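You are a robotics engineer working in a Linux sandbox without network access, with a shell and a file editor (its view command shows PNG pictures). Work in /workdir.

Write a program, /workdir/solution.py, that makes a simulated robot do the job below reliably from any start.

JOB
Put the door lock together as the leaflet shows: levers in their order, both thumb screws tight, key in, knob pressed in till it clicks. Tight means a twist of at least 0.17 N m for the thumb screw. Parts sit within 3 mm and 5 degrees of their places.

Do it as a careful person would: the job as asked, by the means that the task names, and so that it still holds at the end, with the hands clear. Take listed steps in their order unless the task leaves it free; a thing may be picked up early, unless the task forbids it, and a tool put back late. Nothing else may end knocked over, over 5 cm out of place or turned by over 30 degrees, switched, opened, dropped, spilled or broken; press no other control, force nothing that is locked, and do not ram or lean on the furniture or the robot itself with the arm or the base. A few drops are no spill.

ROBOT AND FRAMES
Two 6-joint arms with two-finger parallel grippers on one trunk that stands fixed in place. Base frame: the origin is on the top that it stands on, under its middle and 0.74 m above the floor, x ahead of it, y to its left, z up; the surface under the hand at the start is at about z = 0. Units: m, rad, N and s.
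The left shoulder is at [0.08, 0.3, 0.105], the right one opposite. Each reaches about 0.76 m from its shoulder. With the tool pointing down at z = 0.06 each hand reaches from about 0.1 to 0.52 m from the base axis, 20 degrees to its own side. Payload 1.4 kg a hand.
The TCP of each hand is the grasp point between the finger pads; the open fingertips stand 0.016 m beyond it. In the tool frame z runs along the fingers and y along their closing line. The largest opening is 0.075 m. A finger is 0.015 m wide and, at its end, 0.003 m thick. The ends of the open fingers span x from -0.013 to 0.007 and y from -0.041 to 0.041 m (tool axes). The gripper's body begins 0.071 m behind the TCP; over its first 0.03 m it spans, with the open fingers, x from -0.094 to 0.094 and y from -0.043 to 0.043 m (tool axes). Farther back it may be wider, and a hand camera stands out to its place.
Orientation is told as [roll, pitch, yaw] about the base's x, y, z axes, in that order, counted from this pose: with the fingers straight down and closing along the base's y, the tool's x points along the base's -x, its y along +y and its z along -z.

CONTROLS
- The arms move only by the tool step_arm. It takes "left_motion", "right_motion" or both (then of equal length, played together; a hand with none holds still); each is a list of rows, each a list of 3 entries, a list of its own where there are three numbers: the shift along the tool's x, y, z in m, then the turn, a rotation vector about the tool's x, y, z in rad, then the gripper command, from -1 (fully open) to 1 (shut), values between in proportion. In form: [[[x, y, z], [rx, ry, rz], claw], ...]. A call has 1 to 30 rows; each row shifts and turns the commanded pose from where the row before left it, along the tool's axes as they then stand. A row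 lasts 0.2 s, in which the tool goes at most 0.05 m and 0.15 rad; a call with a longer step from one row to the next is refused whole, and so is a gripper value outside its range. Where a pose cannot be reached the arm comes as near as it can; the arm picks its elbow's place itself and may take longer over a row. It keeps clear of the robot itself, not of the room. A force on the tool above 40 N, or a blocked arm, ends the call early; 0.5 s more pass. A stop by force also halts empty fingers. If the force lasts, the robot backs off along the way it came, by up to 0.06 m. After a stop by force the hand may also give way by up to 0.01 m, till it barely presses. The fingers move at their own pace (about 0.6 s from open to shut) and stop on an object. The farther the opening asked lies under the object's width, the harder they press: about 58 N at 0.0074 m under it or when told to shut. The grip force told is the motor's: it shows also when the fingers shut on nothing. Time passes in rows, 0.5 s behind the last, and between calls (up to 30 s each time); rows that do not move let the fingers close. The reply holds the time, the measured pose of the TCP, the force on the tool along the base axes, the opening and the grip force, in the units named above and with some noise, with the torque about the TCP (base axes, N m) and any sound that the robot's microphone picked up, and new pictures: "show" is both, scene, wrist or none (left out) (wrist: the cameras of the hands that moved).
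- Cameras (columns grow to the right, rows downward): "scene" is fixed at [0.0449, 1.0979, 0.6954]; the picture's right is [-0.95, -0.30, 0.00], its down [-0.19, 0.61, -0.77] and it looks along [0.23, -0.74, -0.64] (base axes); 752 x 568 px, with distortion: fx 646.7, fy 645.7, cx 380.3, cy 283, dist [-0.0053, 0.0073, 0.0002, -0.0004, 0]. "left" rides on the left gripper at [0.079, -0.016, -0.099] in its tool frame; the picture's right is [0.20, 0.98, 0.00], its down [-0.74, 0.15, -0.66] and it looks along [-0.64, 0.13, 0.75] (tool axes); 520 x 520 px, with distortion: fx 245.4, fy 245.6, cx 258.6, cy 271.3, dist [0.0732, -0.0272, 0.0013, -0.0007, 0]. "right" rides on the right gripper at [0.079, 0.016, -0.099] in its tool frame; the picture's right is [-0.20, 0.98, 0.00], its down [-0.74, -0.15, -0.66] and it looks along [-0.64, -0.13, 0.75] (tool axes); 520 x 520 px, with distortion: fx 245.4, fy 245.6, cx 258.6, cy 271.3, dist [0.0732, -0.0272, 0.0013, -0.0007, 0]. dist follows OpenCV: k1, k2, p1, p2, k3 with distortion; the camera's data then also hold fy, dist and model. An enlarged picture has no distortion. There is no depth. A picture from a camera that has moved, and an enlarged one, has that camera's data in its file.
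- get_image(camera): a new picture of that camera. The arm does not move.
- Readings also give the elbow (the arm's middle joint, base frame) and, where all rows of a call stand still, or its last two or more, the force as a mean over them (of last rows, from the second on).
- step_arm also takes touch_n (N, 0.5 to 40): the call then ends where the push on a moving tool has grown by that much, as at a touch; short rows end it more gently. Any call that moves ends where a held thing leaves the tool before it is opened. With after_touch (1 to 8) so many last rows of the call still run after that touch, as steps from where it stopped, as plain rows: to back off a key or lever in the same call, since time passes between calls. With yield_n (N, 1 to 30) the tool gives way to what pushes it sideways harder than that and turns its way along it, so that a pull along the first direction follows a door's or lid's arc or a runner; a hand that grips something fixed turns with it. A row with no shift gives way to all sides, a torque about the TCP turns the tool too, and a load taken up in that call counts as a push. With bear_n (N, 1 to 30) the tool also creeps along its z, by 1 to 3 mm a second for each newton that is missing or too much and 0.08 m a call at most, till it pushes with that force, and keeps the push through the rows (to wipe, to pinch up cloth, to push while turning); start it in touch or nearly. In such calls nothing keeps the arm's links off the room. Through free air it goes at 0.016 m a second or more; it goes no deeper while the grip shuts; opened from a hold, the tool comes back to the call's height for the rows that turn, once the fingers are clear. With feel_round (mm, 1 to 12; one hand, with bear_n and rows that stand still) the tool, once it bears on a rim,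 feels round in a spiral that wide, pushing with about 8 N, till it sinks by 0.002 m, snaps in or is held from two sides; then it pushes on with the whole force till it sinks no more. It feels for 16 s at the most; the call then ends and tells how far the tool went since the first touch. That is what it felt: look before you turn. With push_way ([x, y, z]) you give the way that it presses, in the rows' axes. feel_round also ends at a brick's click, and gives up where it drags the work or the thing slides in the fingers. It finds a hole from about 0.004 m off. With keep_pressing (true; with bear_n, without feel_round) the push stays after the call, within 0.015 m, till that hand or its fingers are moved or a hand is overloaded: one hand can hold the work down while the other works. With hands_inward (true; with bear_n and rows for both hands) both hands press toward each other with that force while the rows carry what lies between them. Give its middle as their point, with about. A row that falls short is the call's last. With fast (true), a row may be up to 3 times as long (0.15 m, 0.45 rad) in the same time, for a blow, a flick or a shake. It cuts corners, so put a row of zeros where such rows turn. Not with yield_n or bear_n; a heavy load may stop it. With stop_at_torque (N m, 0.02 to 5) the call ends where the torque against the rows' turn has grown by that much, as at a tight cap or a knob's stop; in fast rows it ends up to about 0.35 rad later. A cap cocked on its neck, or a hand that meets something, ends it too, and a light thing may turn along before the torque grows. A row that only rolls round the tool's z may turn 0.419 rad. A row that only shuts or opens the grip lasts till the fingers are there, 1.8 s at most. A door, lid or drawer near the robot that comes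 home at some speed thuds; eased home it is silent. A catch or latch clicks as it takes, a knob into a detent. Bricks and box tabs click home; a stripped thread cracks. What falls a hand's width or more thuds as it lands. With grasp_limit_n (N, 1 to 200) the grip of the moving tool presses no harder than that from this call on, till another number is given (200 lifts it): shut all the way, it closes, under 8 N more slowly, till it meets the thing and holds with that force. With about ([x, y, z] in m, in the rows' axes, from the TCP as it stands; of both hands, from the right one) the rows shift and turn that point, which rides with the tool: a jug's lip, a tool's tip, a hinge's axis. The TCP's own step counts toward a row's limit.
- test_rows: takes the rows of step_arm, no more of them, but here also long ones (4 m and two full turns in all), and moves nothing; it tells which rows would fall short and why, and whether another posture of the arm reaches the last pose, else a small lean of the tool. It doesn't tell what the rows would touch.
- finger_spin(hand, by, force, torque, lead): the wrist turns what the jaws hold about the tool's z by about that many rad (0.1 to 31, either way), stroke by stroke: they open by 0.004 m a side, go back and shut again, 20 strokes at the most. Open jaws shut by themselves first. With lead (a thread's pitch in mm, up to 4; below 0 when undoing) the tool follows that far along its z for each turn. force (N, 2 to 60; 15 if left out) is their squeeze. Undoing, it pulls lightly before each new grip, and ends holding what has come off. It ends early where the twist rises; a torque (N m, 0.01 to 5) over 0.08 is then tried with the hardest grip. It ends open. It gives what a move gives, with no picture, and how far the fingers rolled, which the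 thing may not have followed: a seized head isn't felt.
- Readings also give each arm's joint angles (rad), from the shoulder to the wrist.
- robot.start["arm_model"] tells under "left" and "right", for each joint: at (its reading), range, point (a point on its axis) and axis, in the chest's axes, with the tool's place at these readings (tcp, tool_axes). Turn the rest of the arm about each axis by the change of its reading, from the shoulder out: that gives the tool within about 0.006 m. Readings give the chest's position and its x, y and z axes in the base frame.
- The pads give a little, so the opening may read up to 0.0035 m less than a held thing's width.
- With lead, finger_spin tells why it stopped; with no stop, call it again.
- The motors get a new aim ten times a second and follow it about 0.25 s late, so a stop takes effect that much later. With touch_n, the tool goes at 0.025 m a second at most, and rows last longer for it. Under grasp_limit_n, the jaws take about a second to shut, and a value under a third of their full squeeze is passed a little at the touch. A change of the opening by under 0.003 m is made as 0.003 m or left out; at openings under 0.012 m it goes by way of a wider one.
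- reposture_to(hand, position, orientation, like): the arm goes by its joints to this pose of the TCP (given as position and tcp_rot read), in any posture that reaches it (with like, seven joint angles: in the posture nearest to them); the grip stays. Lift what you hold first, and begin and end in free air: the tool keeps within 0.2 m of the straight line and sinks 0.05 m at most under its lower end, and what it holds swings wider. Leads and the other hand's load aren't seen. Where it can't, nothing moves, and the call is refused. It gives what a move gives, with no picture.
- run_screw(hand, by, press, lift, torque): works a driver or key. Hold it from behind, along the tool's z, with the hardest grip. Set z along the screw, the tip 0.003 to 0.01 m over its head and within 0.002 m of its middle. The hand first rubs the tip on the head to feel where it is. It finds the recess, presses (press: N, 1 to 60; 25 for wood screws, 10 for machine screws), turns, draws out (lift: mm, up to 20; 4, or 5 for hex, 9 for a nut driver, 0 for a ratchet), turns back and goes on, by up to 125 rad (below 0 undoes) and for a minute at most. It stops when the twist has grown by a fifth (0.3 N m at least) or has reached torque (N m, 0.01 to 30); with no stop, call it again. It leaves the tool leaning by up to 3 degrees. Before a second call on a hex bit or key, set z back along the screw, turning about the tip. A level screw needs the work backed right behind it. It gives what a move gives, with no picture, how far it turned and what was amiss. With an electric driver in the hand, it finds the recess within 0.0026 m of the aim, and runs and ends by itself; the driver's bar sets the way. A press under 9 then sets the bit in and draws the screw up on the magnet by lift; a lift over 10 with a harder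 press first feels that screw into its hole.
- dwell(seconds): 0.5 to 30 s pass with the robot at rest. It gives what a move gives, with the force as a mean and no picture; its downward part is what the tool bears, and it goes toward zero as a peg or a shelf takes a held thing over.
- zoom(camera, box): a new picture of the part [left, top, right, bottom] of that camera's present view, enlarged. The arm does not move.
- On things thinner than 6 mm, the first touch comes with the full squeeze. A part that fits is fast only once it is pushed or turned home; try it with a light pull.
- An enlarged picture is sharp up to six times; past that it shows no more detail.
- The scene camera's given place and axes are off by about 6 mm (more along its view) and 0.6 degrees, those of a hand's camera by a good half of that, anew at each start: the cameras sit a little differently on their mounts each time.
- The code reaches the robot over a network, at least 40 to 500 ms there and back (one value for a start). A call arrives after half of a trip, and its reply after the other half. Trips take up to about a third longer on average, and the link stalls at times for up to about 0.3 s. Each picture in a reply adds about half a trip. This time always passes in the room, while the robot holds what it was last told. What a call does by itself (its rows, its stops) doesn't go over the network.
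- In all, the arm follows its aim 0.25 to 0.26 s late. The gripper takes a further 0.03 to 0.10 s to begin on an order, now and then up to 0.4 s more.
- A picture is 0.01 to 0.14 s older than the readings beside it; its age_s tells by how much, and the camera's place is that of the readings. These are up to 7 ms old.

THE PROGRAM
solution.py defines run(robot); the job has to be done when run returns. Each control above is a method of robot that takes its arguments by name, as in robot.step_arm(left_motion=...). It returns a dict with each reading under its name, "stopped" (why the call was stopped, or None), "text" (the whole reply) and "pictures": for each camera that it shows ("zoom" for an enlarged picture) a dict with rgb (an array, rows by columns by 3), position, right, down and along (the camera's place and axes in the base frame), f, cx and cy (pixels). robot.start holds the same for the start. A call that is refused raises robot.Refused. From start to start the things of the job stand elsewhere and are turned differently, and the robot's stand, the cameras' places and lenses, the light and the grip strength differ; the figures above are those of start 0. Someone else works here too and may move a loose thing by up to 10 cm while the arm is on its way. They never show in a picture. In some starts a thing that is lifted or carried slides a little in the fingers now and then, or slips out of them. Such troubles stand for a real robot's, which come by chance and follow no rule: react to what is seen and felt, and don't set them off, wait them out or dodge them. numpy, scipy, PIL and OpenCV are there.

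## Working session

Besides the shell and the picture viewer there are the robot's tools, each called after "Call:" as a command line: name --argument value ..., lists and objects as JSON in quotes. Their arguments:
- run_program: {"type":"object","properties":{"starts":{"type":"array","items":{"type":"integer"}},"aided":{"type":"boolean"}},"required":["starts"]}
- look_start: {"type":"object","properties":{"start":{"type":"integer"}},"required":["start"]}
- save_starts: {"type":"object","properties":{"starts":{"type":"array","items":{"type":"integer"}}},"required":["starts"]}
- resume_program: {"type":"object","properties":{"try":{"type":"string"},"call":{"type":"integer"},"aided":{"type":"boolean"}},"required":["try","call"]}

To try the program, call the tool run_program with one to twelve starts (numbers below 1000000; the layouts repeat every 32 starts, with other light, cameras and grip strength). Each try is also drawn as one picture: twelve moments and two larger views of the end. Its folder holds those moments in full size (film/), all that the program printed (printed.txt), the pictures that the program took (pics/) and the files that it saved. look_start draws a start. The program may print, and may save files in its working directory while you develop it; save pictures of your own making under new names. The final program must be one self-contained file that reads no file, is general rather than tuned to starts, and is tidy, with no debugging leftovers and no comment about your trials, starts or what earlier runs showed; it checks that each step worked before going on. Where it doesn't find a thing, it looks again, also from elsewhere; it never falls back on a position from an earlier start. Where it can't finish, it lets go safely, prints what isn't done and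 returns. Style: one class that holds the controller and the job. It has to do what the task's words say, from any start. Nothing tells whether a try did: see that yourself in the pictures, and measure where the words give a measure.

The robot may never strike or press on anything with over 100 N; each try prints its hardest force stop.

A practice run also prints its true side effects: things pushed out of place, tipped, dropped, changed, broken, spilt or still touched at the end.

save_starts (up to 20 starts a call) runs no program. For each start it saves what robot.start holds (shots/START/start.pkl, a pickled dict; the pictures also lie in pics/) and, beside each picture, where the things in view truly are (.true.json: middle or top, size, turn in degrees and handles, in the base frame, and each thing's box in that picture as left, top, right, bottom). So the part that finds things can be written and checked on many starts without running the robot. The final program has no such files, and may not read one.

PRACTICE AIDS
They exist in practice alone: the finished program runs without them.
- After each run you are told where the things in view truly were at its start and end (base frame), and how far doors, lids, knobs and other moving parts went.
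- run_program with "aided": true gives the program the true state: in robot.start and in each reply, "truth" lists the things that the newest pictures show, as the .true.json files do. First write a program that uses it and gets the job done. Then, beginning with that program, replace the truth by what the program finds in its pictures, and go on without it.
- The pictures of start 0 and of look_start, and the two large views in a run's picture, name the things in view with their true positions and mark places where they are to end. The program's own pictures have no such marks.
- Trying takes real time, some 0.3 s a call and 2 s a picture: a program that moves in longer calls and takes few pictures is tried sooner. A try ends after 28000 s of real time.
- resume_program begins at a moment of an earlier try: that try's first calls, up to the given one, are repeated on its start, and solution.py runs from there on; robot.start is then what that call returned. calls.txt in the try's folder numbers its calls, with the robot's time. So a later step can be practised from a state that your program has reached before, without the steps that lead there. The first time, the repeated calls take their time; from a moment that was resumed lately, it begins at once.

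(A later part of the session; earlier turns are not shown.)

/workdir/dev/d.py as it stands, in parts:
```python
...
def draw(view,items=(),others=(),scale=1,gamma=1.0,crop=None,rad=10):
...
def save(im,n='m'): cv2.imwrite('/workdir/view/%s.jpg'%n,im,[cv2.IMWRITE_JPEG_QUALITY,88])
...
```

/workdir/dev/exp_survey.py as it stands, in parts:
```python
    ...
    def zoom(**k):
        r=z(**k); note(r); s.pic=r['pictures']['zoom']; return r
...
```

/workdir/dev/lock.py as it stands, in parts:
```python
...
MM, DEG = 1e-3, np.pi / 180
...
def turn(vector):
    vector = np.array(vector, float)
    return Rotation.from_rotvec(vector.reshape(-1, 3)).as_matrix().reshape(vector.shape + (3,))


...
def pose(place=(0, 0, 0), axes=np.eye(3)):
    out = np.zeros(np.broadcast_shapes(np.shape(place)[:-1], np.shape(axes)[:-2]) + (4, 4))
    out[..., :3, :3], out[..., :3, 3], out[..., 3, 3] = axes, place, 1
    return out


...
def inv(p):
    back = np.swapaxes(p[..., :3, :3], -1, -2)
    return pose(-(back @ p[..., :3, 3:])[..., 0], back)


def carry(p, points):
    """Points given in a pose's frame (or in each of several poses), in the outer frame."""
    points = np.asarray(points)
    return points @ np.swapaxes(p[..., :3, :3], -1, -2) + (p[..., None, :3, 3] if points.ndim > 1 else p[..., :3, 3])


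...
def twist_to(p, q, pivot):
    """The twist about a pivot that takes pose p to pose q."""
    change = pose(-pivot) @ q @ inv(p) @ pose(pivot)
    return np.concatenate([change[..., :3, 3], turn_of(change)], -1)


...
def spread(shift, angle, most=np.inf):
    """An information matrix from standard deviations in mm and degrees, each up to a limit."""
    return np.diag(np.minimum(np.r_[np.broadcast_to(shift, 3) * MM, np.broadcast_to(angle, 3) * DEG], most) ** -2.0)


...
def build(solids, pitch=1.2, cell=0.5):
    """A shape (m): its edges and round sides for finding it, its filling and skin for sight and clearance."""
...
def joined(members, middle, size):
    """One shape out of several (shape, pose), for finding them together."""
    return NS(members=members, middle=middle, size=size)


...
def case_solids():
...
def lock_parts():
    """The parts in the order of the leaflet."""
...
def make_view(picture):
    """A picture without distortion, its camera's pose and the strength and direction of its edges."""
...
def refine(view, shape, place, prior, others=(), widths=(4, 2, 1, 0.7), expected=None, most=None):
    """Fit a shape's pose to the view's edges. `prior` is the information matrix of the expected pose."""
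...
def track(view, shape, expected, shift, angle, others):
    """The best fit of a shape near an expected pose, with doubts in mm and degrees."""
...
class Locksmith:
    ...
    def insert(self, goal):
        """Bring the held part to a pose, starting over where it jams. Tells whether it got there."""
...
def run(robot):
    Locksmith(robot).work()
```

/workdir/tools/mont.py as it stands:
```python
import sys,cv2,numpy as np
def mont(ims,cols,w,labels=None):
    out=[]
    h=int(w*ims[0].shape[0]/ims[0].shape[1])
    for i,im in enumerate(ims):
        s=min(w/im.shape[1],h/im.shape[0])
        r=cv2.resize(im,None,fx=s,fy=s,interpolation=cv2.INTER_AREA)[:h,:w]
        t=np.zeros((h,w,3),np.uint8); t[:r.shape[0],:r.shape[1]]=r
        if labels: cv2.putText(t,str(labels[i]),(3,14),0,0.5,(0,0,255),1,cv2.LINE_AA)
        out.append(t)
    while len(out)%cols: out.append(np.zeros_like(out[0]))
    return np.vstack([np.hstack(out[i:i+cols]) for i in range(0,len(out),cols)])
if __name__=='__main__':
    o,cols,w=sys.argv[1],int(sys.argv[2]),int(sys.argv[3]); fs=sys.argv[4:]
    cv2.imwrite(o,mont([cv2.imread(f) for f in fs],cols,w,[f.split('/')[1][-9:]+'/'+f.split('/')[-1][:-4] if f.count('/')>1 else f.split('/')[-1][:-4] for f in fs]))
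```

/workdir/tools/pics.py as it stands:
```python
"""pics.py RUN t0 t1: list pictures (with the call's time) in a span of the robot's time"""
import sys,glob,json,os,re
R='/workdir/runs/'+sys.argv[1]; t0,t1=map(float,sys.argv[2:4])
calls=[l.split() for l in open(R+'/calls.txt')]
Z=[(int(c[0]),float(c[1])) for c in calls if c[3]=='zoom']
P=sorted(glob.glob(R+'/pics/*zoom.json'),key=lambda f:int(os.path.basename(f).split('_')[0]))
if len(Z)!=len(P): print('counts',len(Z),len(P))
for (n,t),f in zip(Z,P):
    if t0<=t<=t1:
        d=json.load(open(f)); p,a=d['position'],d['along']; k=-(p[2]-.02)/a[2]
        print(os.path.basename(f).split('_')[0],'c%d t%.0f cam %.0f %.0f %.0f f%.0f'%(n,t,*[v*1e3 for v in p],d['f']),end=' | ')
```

View /workdir/view/m.jpg

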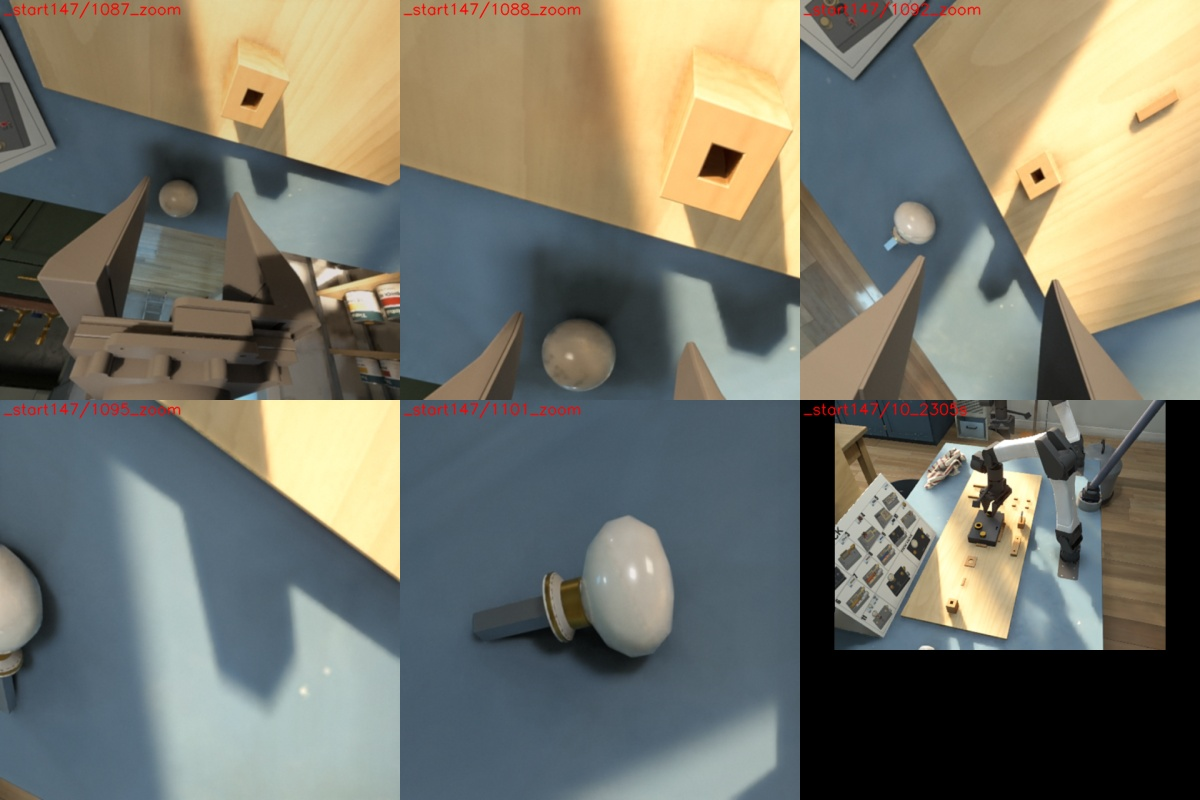

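```bash
cd /workdir; python - <<'E'
from PIL import Image, ImageDraw
import glob
F=sorted(glob.glob('runs/041_start147/film/*.png'))[:8]
o=Image.new('RGB',(4*330,2*360))
for i,f in enumerate(F):
    im=Image.open(f).convert('RGB'); w,h=im.size
    c=im.crop((int(w*.1),int(h*.3),int(w*.7),h)).resize((330,360)); ImageDraw.Draw(c).text((3,3),f.split('/')[-1],fill='red'); o.paste(c,(330*(i%4),360*(i//4)))
o.save('view/m.jpg',quality=85)
E
python tools/pics.py 041_start147 330 720 | tr '|' '\n' | awk '{print $1,$3,$5,$6,$7}' | tr '\n' '|' | cut -c1-3000
```

```text
123 t343 93 350 232|124 t344 92 350 232|127 t348 102 243 232|128 t349 102 243 232|131 t366 471 322 227|132 t367 472 321 227|134 t374 477 162 236|135 t375 478 162 236|138 t389 368 620 239|139 t390 368 620 239|141 t397 235 708 227|142 t398 235 708 227|144 t407 213 612 231|145 t408 213 612 231|148 t415 376 595 215|149 t416 376 595 215|151 t428 253 362 235|152 t429 253 361 235|154 t433 118 223 236|155 t434 118 223 236|158 t448 169 147 235|159 t449 169 147 235|161 t456 335 183 231|162 t457 335 183 231|165 t480 277 509 236|166 t481 277 509 236|168 t488 449 402 236|169 t489 449 402 236|171 t502 309 86 234|172 t503 309 86 234|175 t511 420 217 229|176 t512 420 217 229|178 t528 261 596 234|179 t530 261 596 234|181 t537 424 531 243|182 t538 424 532 243|185 t553 351 315 232|186 t554 351 315 232|188 t559 292 480 231|189 t560 292 480 231|192 t574 288 652 324|194 t577 183 614 323|196 t581 108 502 323|198 t585 318 479 315|200 t590 275 356 318|202 t593 218 422 318|204 t598 150 185 263|206 t604 284 132 327|209 t608 514 178 328|211 t611 457 30 304|213 t615 373 38 325|215 t618 232 26 328|217 t624 254 -24 243|218 t624 254 -24 243|220 t630 354 155 228|221 t631 354 155 228|224 t659 469 368 169|225 t660 470 368 169|230 t673 469 368 131|242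 t698 423 113 162|243 t699 423 113 162|246 t705 418 116 155|247 t706 418 116 155|251 t711 421 115 148|253 t714 420 115 148|254 t715 420 115 148|258 t719 421 115 140|    |
```

View /workdir/view/m.jpg

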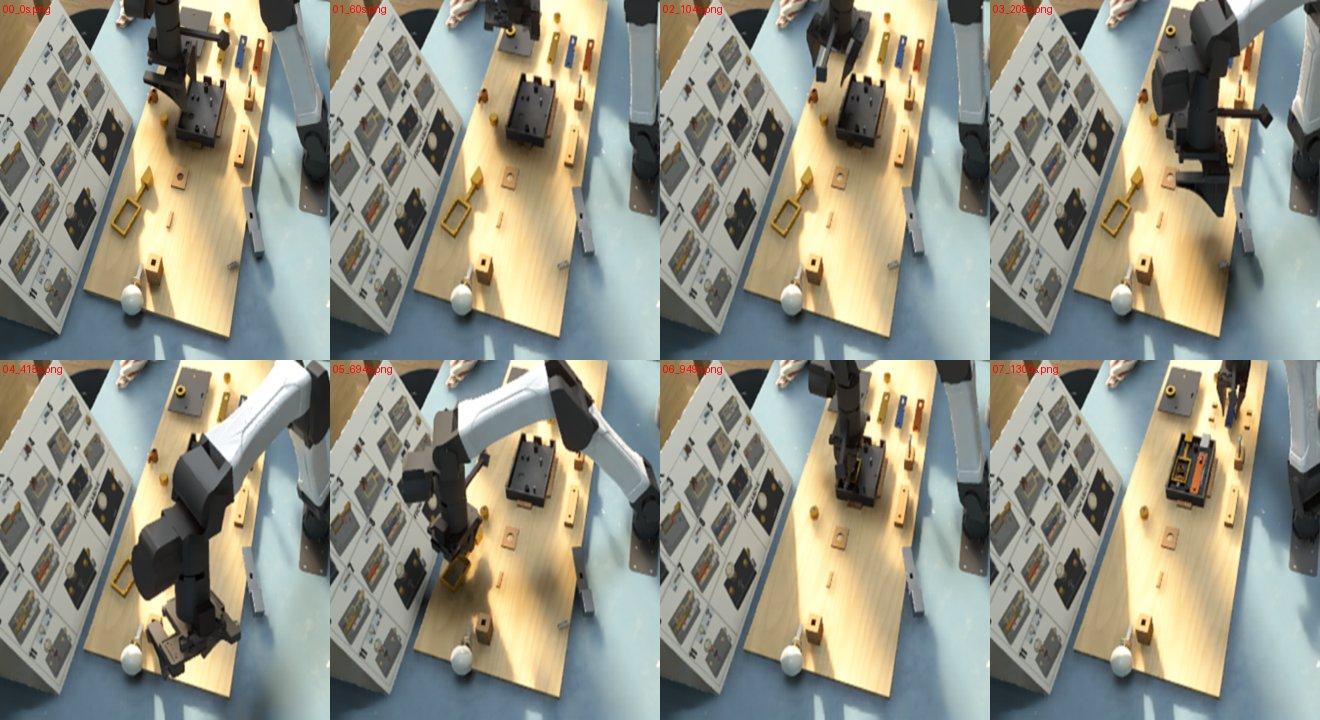

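```bash
cd /workdir; python - <<'E'
from PIL import Image, ImageDraw
import glob
F=sorted(glob.glob('runs/041_start147/film/*.png'))[7:11]
o=Image.new('RGB',(4*330,360))
for i,f in enumerate(F):
    im=Image.open(f).convert('RGB'); w,h=im.size
    c=im.crop((int(w*.1),int(h*.3),int(w*.7),h)).resize((330,360)); ImageDraw.Draw(c).text((3,3),f.split('/')[-1],fill='red'); o.paste(c,(330*(i%4),360*(i//4)))
o.save('view/m.jpg',quality=85)
E
python tools/pics.py 041_start147 1300 2430 | tr '|' '\n' | awk '{k=int($5/40)" "int($6/40); if(k!=p)print $1,$3,$5,$6,$7; p=k}' | tr '\n' '|' | cut -c1-3000
```

```text
623 t1311 342 364 171|650 t1350 249 195 187|653 t1356 510 -2 212|671 t1397 424 209 199|708 t1450 510 235 194|711 t1454 439 233 322|713 t1458 483 262 234|716 t1463 411 496 233|719 t1478 494 386 204|735 t1514 199 470 56|747 t1539 275 473 193|762 t1571 403 395 118|773 t1594 346 498 213|790 t1629 277 262 166|804 t1648 280 265 143|818 t1670 354 -105 191|836 t1706 402 117 191|840 t1713 395 120 184|845 t1720 398 119 173|859 t1738 400 118 165|867 t1749 400 232 193|948 t2032 381 121 197|951 t2038 380 119 178|1027 t2310 241 284 218|1032 t2320 237 286 186|1041 t2337 323 334 230|1045 t2344 305 342 211|1066 t2374 320 338 187|1081 t2398 232 186 211|1083 t2406 341 170 226|1087 t2422 431 548 171|1092 t2428 396 560 323|    |
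```

View /workdir/view/m.jpg

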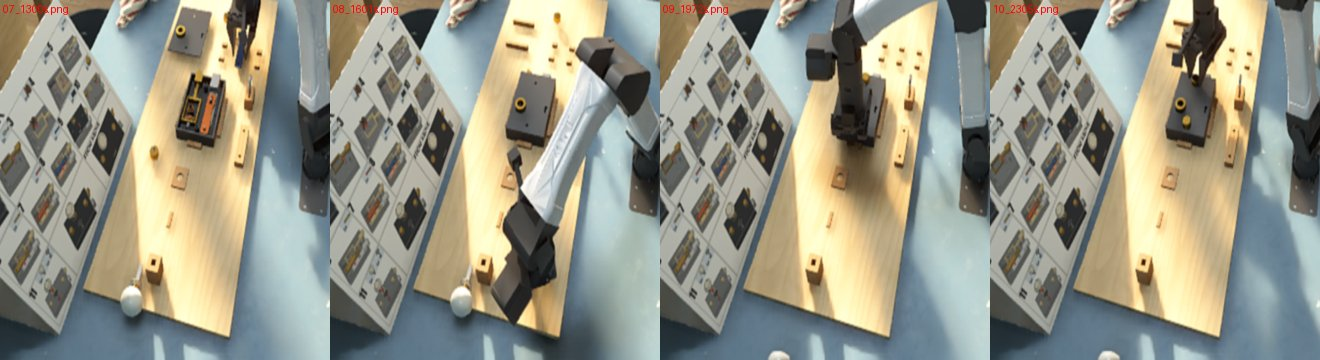

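```bash
cd /workdir; python tools/pics.py 041_start147 1445 1640 | tr '|' '\n' | awk '{print $1,$2,$3,$5,$6,$7}' | tr '\n' '|'; P=runs/041_start147/pics; python tools/mont.py view/m.jpg 4 320 $P/{708,714,720,735,747,748,762,763,773,774,778,790}_zoom.png 2>&1 | tail -1
```

```text
706 c654 t1445 412 205 200|708 c656 t1450 510 235 194|709 c657 t1451 511 235 194|711 c659 t1454 439 233 322|713 c661 t1458 483 262 234|714 c662 t1459 484 262 234|716 c664 t1463 411 496 233|717 c665 t1464 411 496 233|719 c667 t1478 494 386 204|720 c668 t1479 494 386 204|724 c672 t1489 494 386 171|735 c683 t1514 199 470 56|736 c684 t1515 199 470 56|747 c694 t1539 275 473 193|748 c695 t1540 276 472 193|753 c700 t1551 272 471 162|762 c709 t1571 403 395 118|763 c710 t1572 404 395 118|773 c720 t1594 346 498 213|774 c721 t1595 346 498 213|779 c725 t1604 346 499 182|790 c736 t1629 277 262 166|791 c737 t1631 277 262 166|794 c740 t1636 276 264 156|795 c741 t1636 276 264 156|     |AttributeError: 'NoneType' object has no attribute 'shape'
```

View /workdir/view/m.jpg

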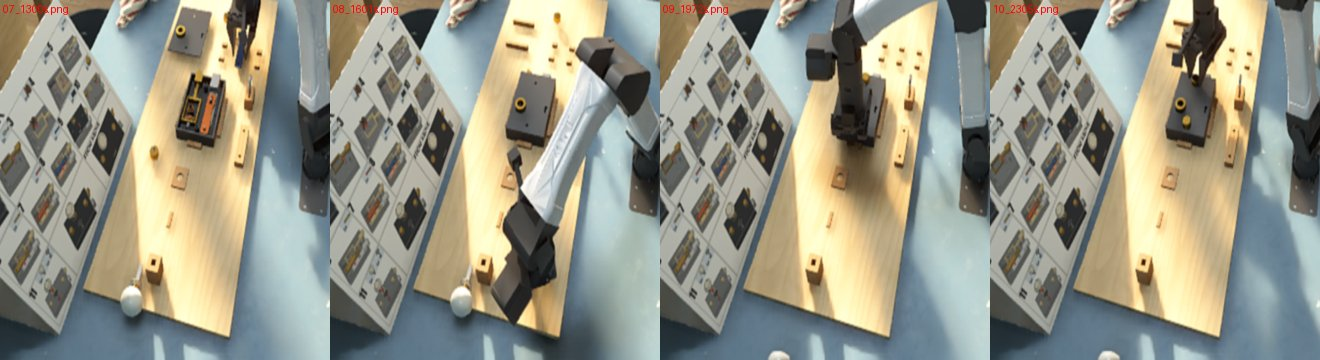

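```bash
cd /workdir; P=runs/041_start147/pics; python tools/mont.py view/m.jpg 4 300 $P/{708,720,735,747,762,773,779,790}_zoom.png 2>&1 | tail -1
```

```text
(no output)
```

View /workdir/view/m.jpg

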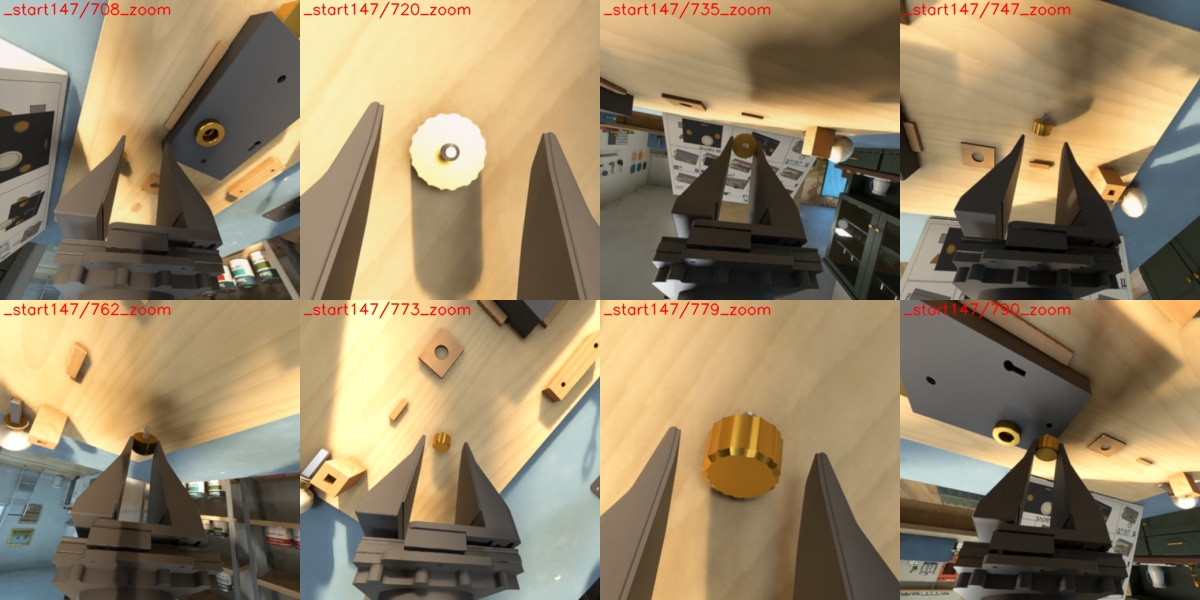

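```bash
cd /workdir; python tools/pics.py 041_start146 330 1700 | tr '|' '\n' | awk '{k=int($5/30)" "int($6/30); if(k!=p)print $1,$3,$5,$6,$7; p=k}' | tr '\n' '|' | cut -c1-3500; echo; grep -v "zoom\|step_arm" runs/041_start146/calls.txt | tail -22 | tr '\n' ';'
```

```text
154 t341 376 120 172|202 t394 184 601 193|220 t428 345 343 178|257 t470 364 142 188|259 t476 236 275 188|261 t486 286 198 177|265 t491 292 226 312|270 t499 365 375 223|274 t532 378 188 188|289 t558 382 226 191|322 t600 383 245 163|342 t637 377 195 133|450 t754 372 214 114|454 t758 372 203 120|685 t1009 372 210 112|687 t1012 372 202 119|720 t1052 366 424 141|733 t1083 482 289 178|738 t1092 477 291 148|746 t1104 399 264 314|748 t1108 374 241 225|751 t1112 431 446 225|754 t1126 480 275 165|757 t1129 399 265 303|759 t1132 475 324 223|762 t1136 423 527 225|766 t1148 536 377 170|784 t1188 347 381 176|788 t1194 342 390 167|863 t1277 345 389 162|904 t1325 337 404 202|908 t1330 345 389 160|919 t1341 347 392 154|1176 t1631 381 418 168|    |

1132 1648.9 s reposture_to;
```

```bash
cd /workdir; cat > tools/pm.py <<'E'
"""pm.py RUN cols width t1 t2 ...: montage of the zoom pictures nearest after these times (or #N picture numbers)"""
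import sys,glob,os,subprocess
R='/workdir/runs/'+sys.argv[1]
Z=[float(c[1]) for c in (l.split() for l in open(R+'/calls.txt')) if c[3]=='zoom']
P=sorted(glob.glob(R+'/pics/*zoom.png'),key=lambda f:int(os.path.basename(f).split('_')[0]))
F=[]
for a in sys.argv[4:]:
    if a[0]=='n': F.append(next(f for f in P if int(os.path.basename(f).split('_')[0])>=int(a[1:])))
    else: F.append(next(f for t,f in zip(Z,P) if t>=float(a)))
subprocess.run(['python','/workdir/tools/mont.py','/workdir/view/m.jpg',sys.argv[2],sys.argv[3]]+F)
E
python tools/pm.py 041_start146 4 320 n258 n275 n289 n292 n310 n322 n342 n400 n450 n600 n687 n720
```

```text
(no output)
```

View /workdir/view/m.jpg

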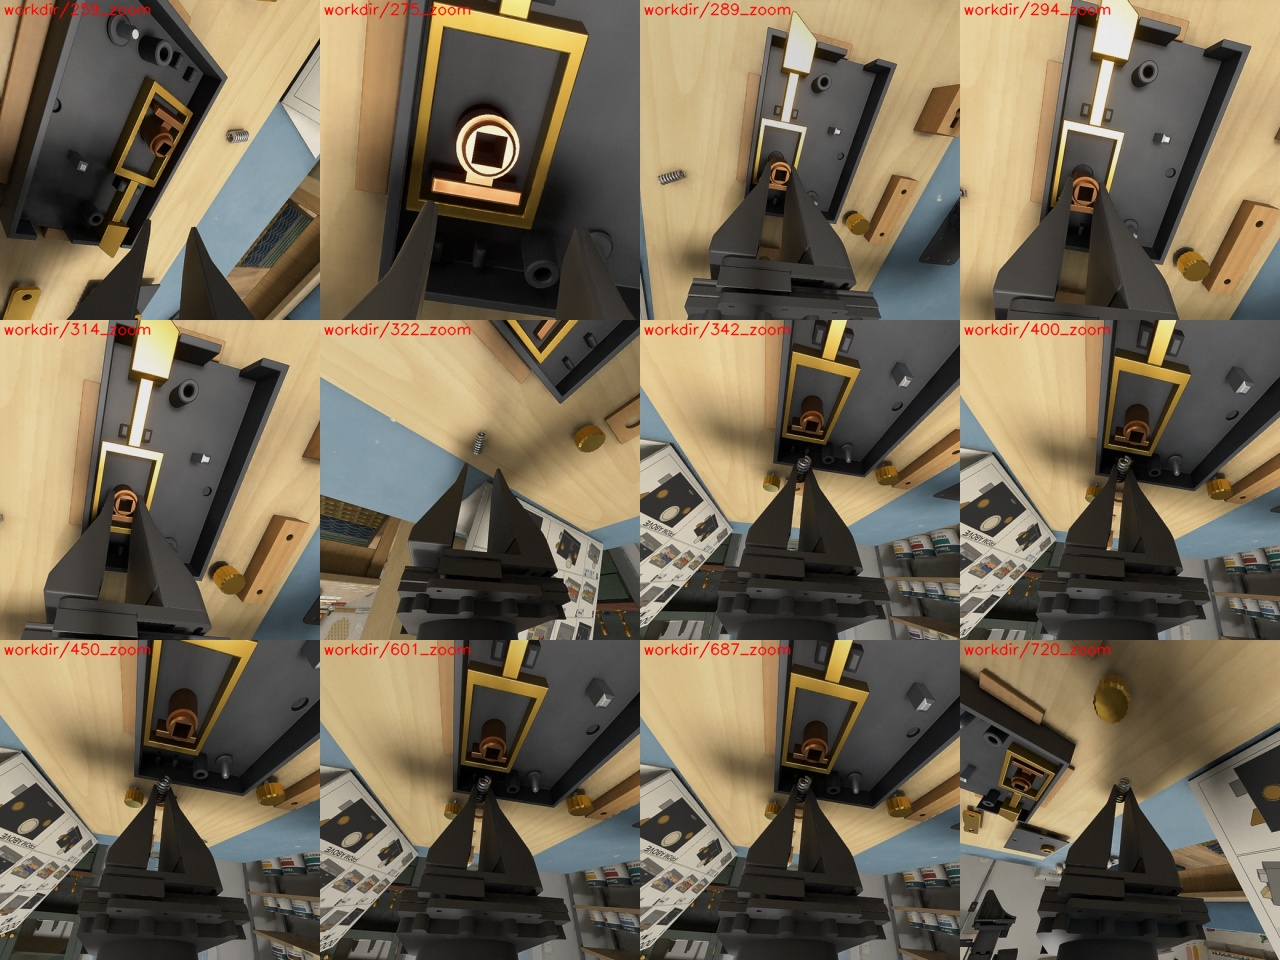

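```bash
cd /workdir; python tools/pm.py 041_start146 4 320 n733 n746 n755 n766 n772 n784 n800 n863 n904 n919 n1100 n1170
```

```text
(no output)
```

View /workdir/view/m.jpg

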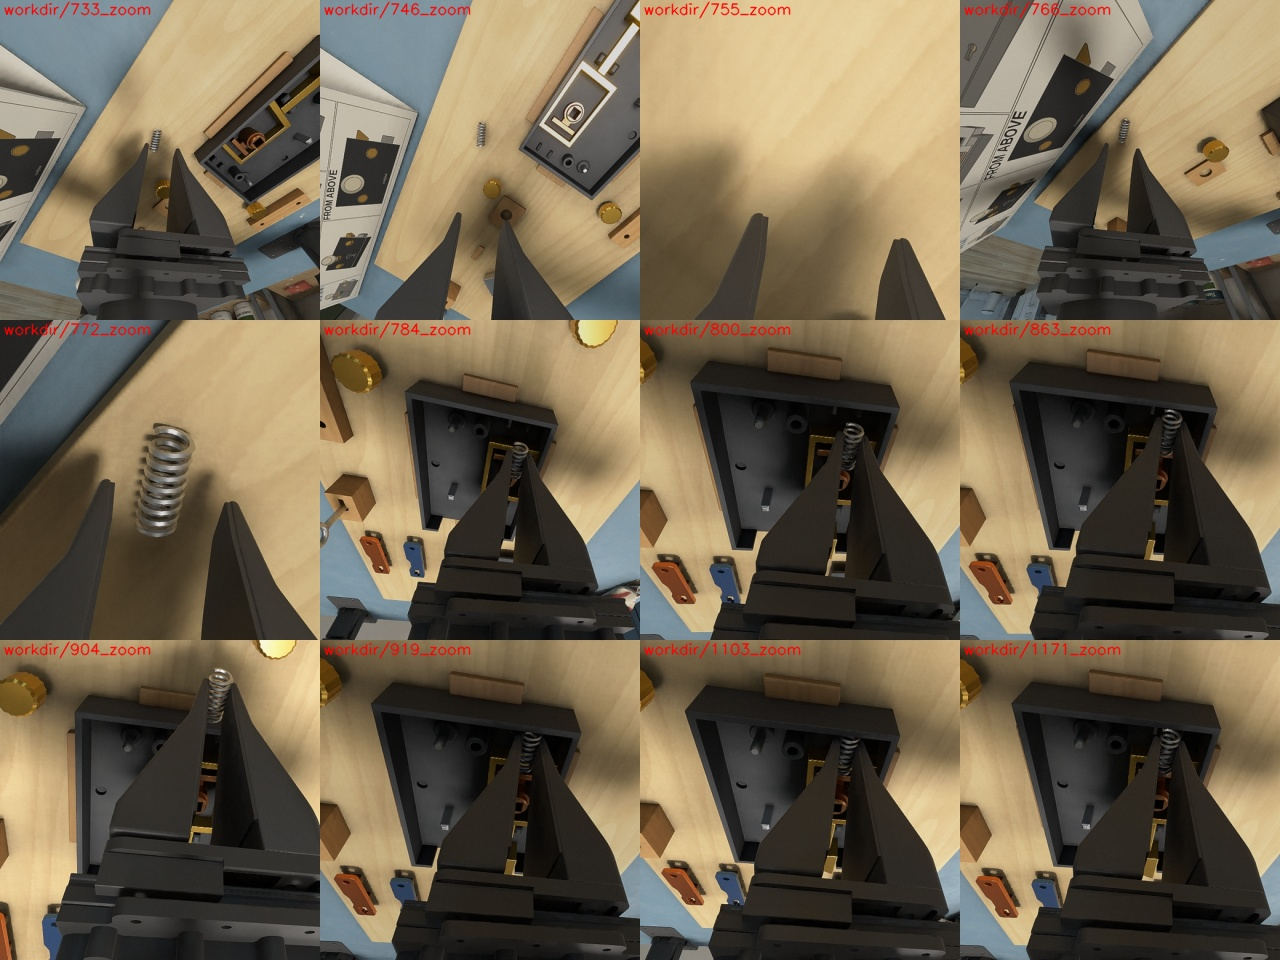

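```bash
cd /workdir; cat > tools/meas.py <<'E'
"""meas.py RUN caseX part[,part] picnumbers...: fit the case, then parts near their seats, in recorded pictures"""
import sys,json,glob,os; sys.path.insert(0,'/workdir/dev')
from lock import *
from d import draw
np.set_printoptions(precision=1,suppress=True,linewidth=250)
R='/workdir/runs/'+sys.argv[1]; cx=float(sys.argv[2]); names=sys.argv[3].split(',')
parts=lock_parts(); case=build(case_solids(),pitch=1.8)
P=sorted(glob.glob(R+'/pics/*zoom.png'),key=lambda f:int(os.path.basename(f).split('_')[0]))
def load(n):
    f=next(f for f in P if int(os.path.basename(f).split('_')[0])>=n); d=json.load(open(f[:-3]+'json')); d['rgb']=cv2.imread(f)[...,::-1].copy()
    return os.path.basename(f).split('_')[0],make_view(d)
C=pose((cx,.25,.012),turn(-90*DEG*Z)); ims=[]; corr=np.eye(4)
for n in sys.argv[4:]:
    n,v=load(int(n)); v.pose=inv(C)@v.pose
    marks=joined([(case,np.eye(4))]+([(parts['cover'].shape,parts['cover'].seat)] if 'key' in names or 'knob' in names else []),case.middle,.2)
    f=max((track(v,marks,e,14,3,[]) for e in (np.eye(4),corr,pose(.012*Z),pose(-.012*Z))),key=lambda f:f.score); f=refine(v,marks,f.pose,spread(20,5),[],(2,1,.7)); corr=f.pose
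    v.pose=inv(f.pose)@v.pose; out=[]; items=list(marks.members)
    for name in names:
        p=parts[name]; g=track(v,p.shape,p.seat,(4,2,1),(1,1,3),list(marks.members)); d=twist_to(p.seat,g.pose,carry(p.seat,p.shape.middle)); items.append((p.shape,g.pose))
        out.append(f'{name} {g.score:.2f} {d[:3]*1e3} {np.degrees(d[3:])}')
    print(n,'case %.2f'%f.score,'; '.join(out)); ims.append(cv2.resize(draw(v,items,[],scale=2,gamma=.7,rad=14),(500,500)))
while len(ims)%3: ims.append(ims[0]*0)
cv2.imwrite('/workdir/view/m.jpg',np.vstack([np.hstack(ims[i:i+3]) for i in range(0,len(ims),3)]))
E
python tools/meas.py 041_start146 .33 "latch bolt,follower" 198 220 257 289 314 318 342 450 687 746 784 904
```

```text
198 case 0.39 latch bolt 0.33 [ 0.4  0.3 -0.6] [ 0.3  0.3 -0.2]; follower 0.17 [-10.   -8.6   1.6] [-0.7 -0.3 -5. ]
220 case 0.50 latch bolt 0.48 [ 0.8  0.6 -0.1] [-0.1  0.   0.1]; follower 0.28 [-5.1 -7.  -0.4] [-0.3 -0.2 -1.9]
257 case 0.62 latch bolt 0.69 [-3.4 -0.3 -0.6] [0.2 0.4 0.2]; follower 0.48 [ 1.3 -0.5 -0.8] [-0.5 -0.2 -0.1]
289 case 0.54 latch bolt 0.69 [-3.1 -0.6 -0.6] [0.4 1.4 0.1]; follower 0.37 [-5.9 -3.5  0.6] [ 0.1 -2.  -1.6]
314 case 0.50 latch bolt 0.67 [-3.1 -0.4 -0.4] [ 0.4 -0.1  0.2]; follower 0.52 [ 0.3 -0.8 -0.5] [ 0.5 -0.3  0.3]
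318 case 0.53 latch bolt 0.73 [-3.1 -0.5 -1. ] [0.3 0.4 0.1]; follower 0.61 [ 0.5 -0.8 -1.1] [-0.  -0.   0.1]
342 case 0.57 latch bolt 0.72 [-3.1 -0.5 -0.5] [ 0.1  0.4 -0. ]; follower 0.63 [ 0.3 -0.8 -0.6] [0.  0.4 0. ]
450 case 0.54 latch bolt 0.69 [-3.  -0.3  0.9] [ 1.7 -0.1 -0.4]; follower 0.64 [ 0.3 -0.7 -0.2] [ 0.4  0.2 -0. ]
687 case 0.55 latch bolt 0.69 [-3.4  0.1  0.6] [ 1.5  0.2 -0.8]; follower 0.66 [ 0.1 -0.7 -0.4] [ 0.3  0.4 -0.2]
746 case 0.69 latch bolt 0.78 [-3.2  0.5 -0.1] [ 0.   2.2 -0.7]; follower 0.71 [ 1.1 -0.5  0.1] [-0.3  1.2 -0.2]
784 case 0.46 latch bolt 0.22 [-2.9 -0.1 -0.1] [ 1.5 -1.2  3.7]; follower 0.24 [-9.2 -7.1 -0.2] [ 0.4 -0.4 -2.9]
904 case 0.28 latch bolt 0.13 [2.9 2.7 0.5] [1.8 0.  7.5]; follower 0.19 [ 0.8 -0.3 -0. ] [-0.1 -0.2 -0.7]
```

```bash
cd /workdir; python tools/meas.py 041_start146 .33 "latch bolt,follower" 225 235 245 250 253 259 261; python tools/pics.py 041_start144 1900 3300 | tr '|' '\n' | awk '{k=int($5/30)" "int($6/30); if(k!=p)print $1,$3,$5,$6,$7; p=k}' | tr '\n' '|' | cut -c1-2600; echo; grep -v "zoom\|step_arm" runs/041_start144/calls.txt | tail -22 | tr '\n' ';'
```

```text
225 case 0.48 latch bolt 0.47 [ 0.9  0.7 -0.3] [ 0.9 -0.1  0.1]; follower 0.29 [10.8  2.   1.6] [0.2 2.  2.3]
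236 case 0.48 latch bolt 0.47 [-0.   0.6  0.1] [ 0.2  0.  -0.2]; follower 0.47 [1.9 1.6 4.3] [2.  0.1 0.4]
246 case 0.47 latch bolt 0.46 [-1.   0.3  0.1] [-0.5  0.1 -0.5]; follower 0.42 [-0.  -0.5  1. ] [ 1.2  0.3 -0.4]
250 case 0.46 latch bolt 0.46 [-3.2  0.3  0.2] [-0.3  0.1 -0.5]; follower 0.39 [-1.7 -0.8  1.3] [ 1.   0.6 -0.2]
255 case 0.52 latch bolt 0.62 [-3.2 -0.3  0.1] [-0.   0.   0.4]; follower 0.49 [ 4.6 -0.2 -0.7] [0.5 1.1 0.9]
259 case 0.57 latch bolt 0.70 [-3.  -0.  -0.3] [0.2 0.2 0.3]; follower 0.39 [ 1.8 -0.1  0.1] [-0.4  3.4  0.4]
261 case 0.54 latch bolt 0.65 [-3.  -0.1 -0.2] [0.1 0.2 0.4]; follower 0.33 [ 4.   0.1 -0.2] [ 0.6  0.6 -2.3]
905 t1909 267 339 221|1029 t2082 270 334 212|1031 t2088 186 195 207|1033 t2094 294 164 174|1035 t2103 270 329 226|1050 t2131 267 338 208|1052 t2136 185 193 206|1054 t2142 296 163 176|1056 t2146 308 153 214|1075 t2180 289 174 208|1200 t2362 300 177 196|1220 t2392 274 164 187|1329 t2546 169 255 210|1331 t2552 286 380 198|1333 t2558 225 245 243|1337 t2564 218 235 211|1346 t2584 300 262 266|1348 t2588 213 304 229|1351 t2592 235 167 205|1354 t2597 140 199 187|1358 t2603 230 340 229|1361 t2608 166 329 258|1363 t2612 229 190 266|1365 t2617 121 244 233|1368 t2625 175 368 184|1373 t2630 136 208 186|1377 t2637 161 251 189|1381 t2642 64 197 204|1385 t2649 180 271 222|1388 t2654 217 380 224|1391 t2662 202 120 318|1394 t2666 370 82 316|1396 t2669 401 182 318|1398 t2675 132 241 258|1400 t2681 193 461 263|1402 t2685 351 460 317|1404 t2689 359 627 322|1406 t2693 232 596 320|1408 t2697 446 570 236|1411 t2702 329 742 232|1414 t2712 228 303 231|1417 t2716 99 216 236|1421 t2725 166 244 187|1425 t2730 65 197 203|1428 t2735 124 190 184|1432 t2739 166 278 202|1435 t2747 241 565 222|1438 t2753 109 401 229|1441 t2759 207 254 231|1444 t2763 460 236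 225|1447 t2769 450 515 230|1450 t2778 526 284 71|1465 t2807 445 409 317|1467 t2813 217 308 230|1470 t2819 212 119 189|1473 t2825 408 554 234|1476 t2830 341 718 235|1479 t2839 364 518 318|1481 t2842 406 449 315|1483 t2848 220 308 229|1486 t2853 212 124 188|1489 t2859 400 558 235|1492 t2864 342 720 233|1495 t2876 150 203 186|1498 t2881 209 327 185|1504 t2889 429 563 229|1508 t2895 340 726 234|1511 t2905 208 115 317|1513 t2909 368 78 317|1515 t2912 397 179 315|1517 t2918 133 240 257|1519 t2924 195 460 264|1521 t2928 350 458 318|1523 t2932 359 627 320|1525 t2936 234 599 322|1527 t2942 219 311 227|1530 t2948 207 123 191|1535 t2958 6 202 189|1539 t2964 146 254 185|1542 t2972 304 614 220|1546 t2982 455 551 233|1549 t2992 209 324 177|1555 t2999 98 183 185|1558 t3009 260 560 223|1561 t3017 428 587 236|1564 t3026 196 392 230|1567 t3032 280 301 227|1570 t3037 224 153 232|1573 t3046 458 238 228|1576 t3051 459 512 228|1579 t3058 336 639 236|1582 t3063 297 771 207|1585 t3072 242 666 319|1587 t3075 133 626 323|1589 t3078 138 472 320|1591 t3082 230 558 316|1593 t3088 244 312 317|1595 t3092 141 359 205|1597 t3097 138 197 258|1599 t3101 246 179 322|1601 t3105 464 185 317|1603 t3109 466 4 328|1605 t3112 323 40 316|1608 t3116 138 38 322|1610 t3124 398 562 236|1613 t3128 346 720 234|1616 t3137 223 433 226|1619 t3142 218 308 230|1622 t3148 208 120 192|1625 t3154 280 522 223|1629 t3165 235 663 228|1633 t3178 161 255 189|1637 t3182 64 200 202|1644 t3193 187 2

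1293 2598.6 s test_rows;1307 2626.4 s test_rows;1308 2626.8 s test_rows;1312 2632.3 s test_rows;1316 2638.9 s test_rows;1320 2646.2 s test_rows;1355 2720.0 s test_rows;1359 2726.3 s test_rows;1366 2736.2 s test_rows;1435 2882.5 s test_rows;1436 2882.8 s test_rows;1437 2883.1 s test_rows;1441 2891.1 s reposture_to;1467 2953.1 s test_rows;1471 2960.2 s test_rows;1485 2993.6 s test_rows;1486 2994.0 s test_rows;1487 2994.3 s test_rows;1568 3179.1 s test_rows;1575 3189.3 s test_rows;1588 3217.2 s test_rows;1589 3217.5 s test_rows;
```

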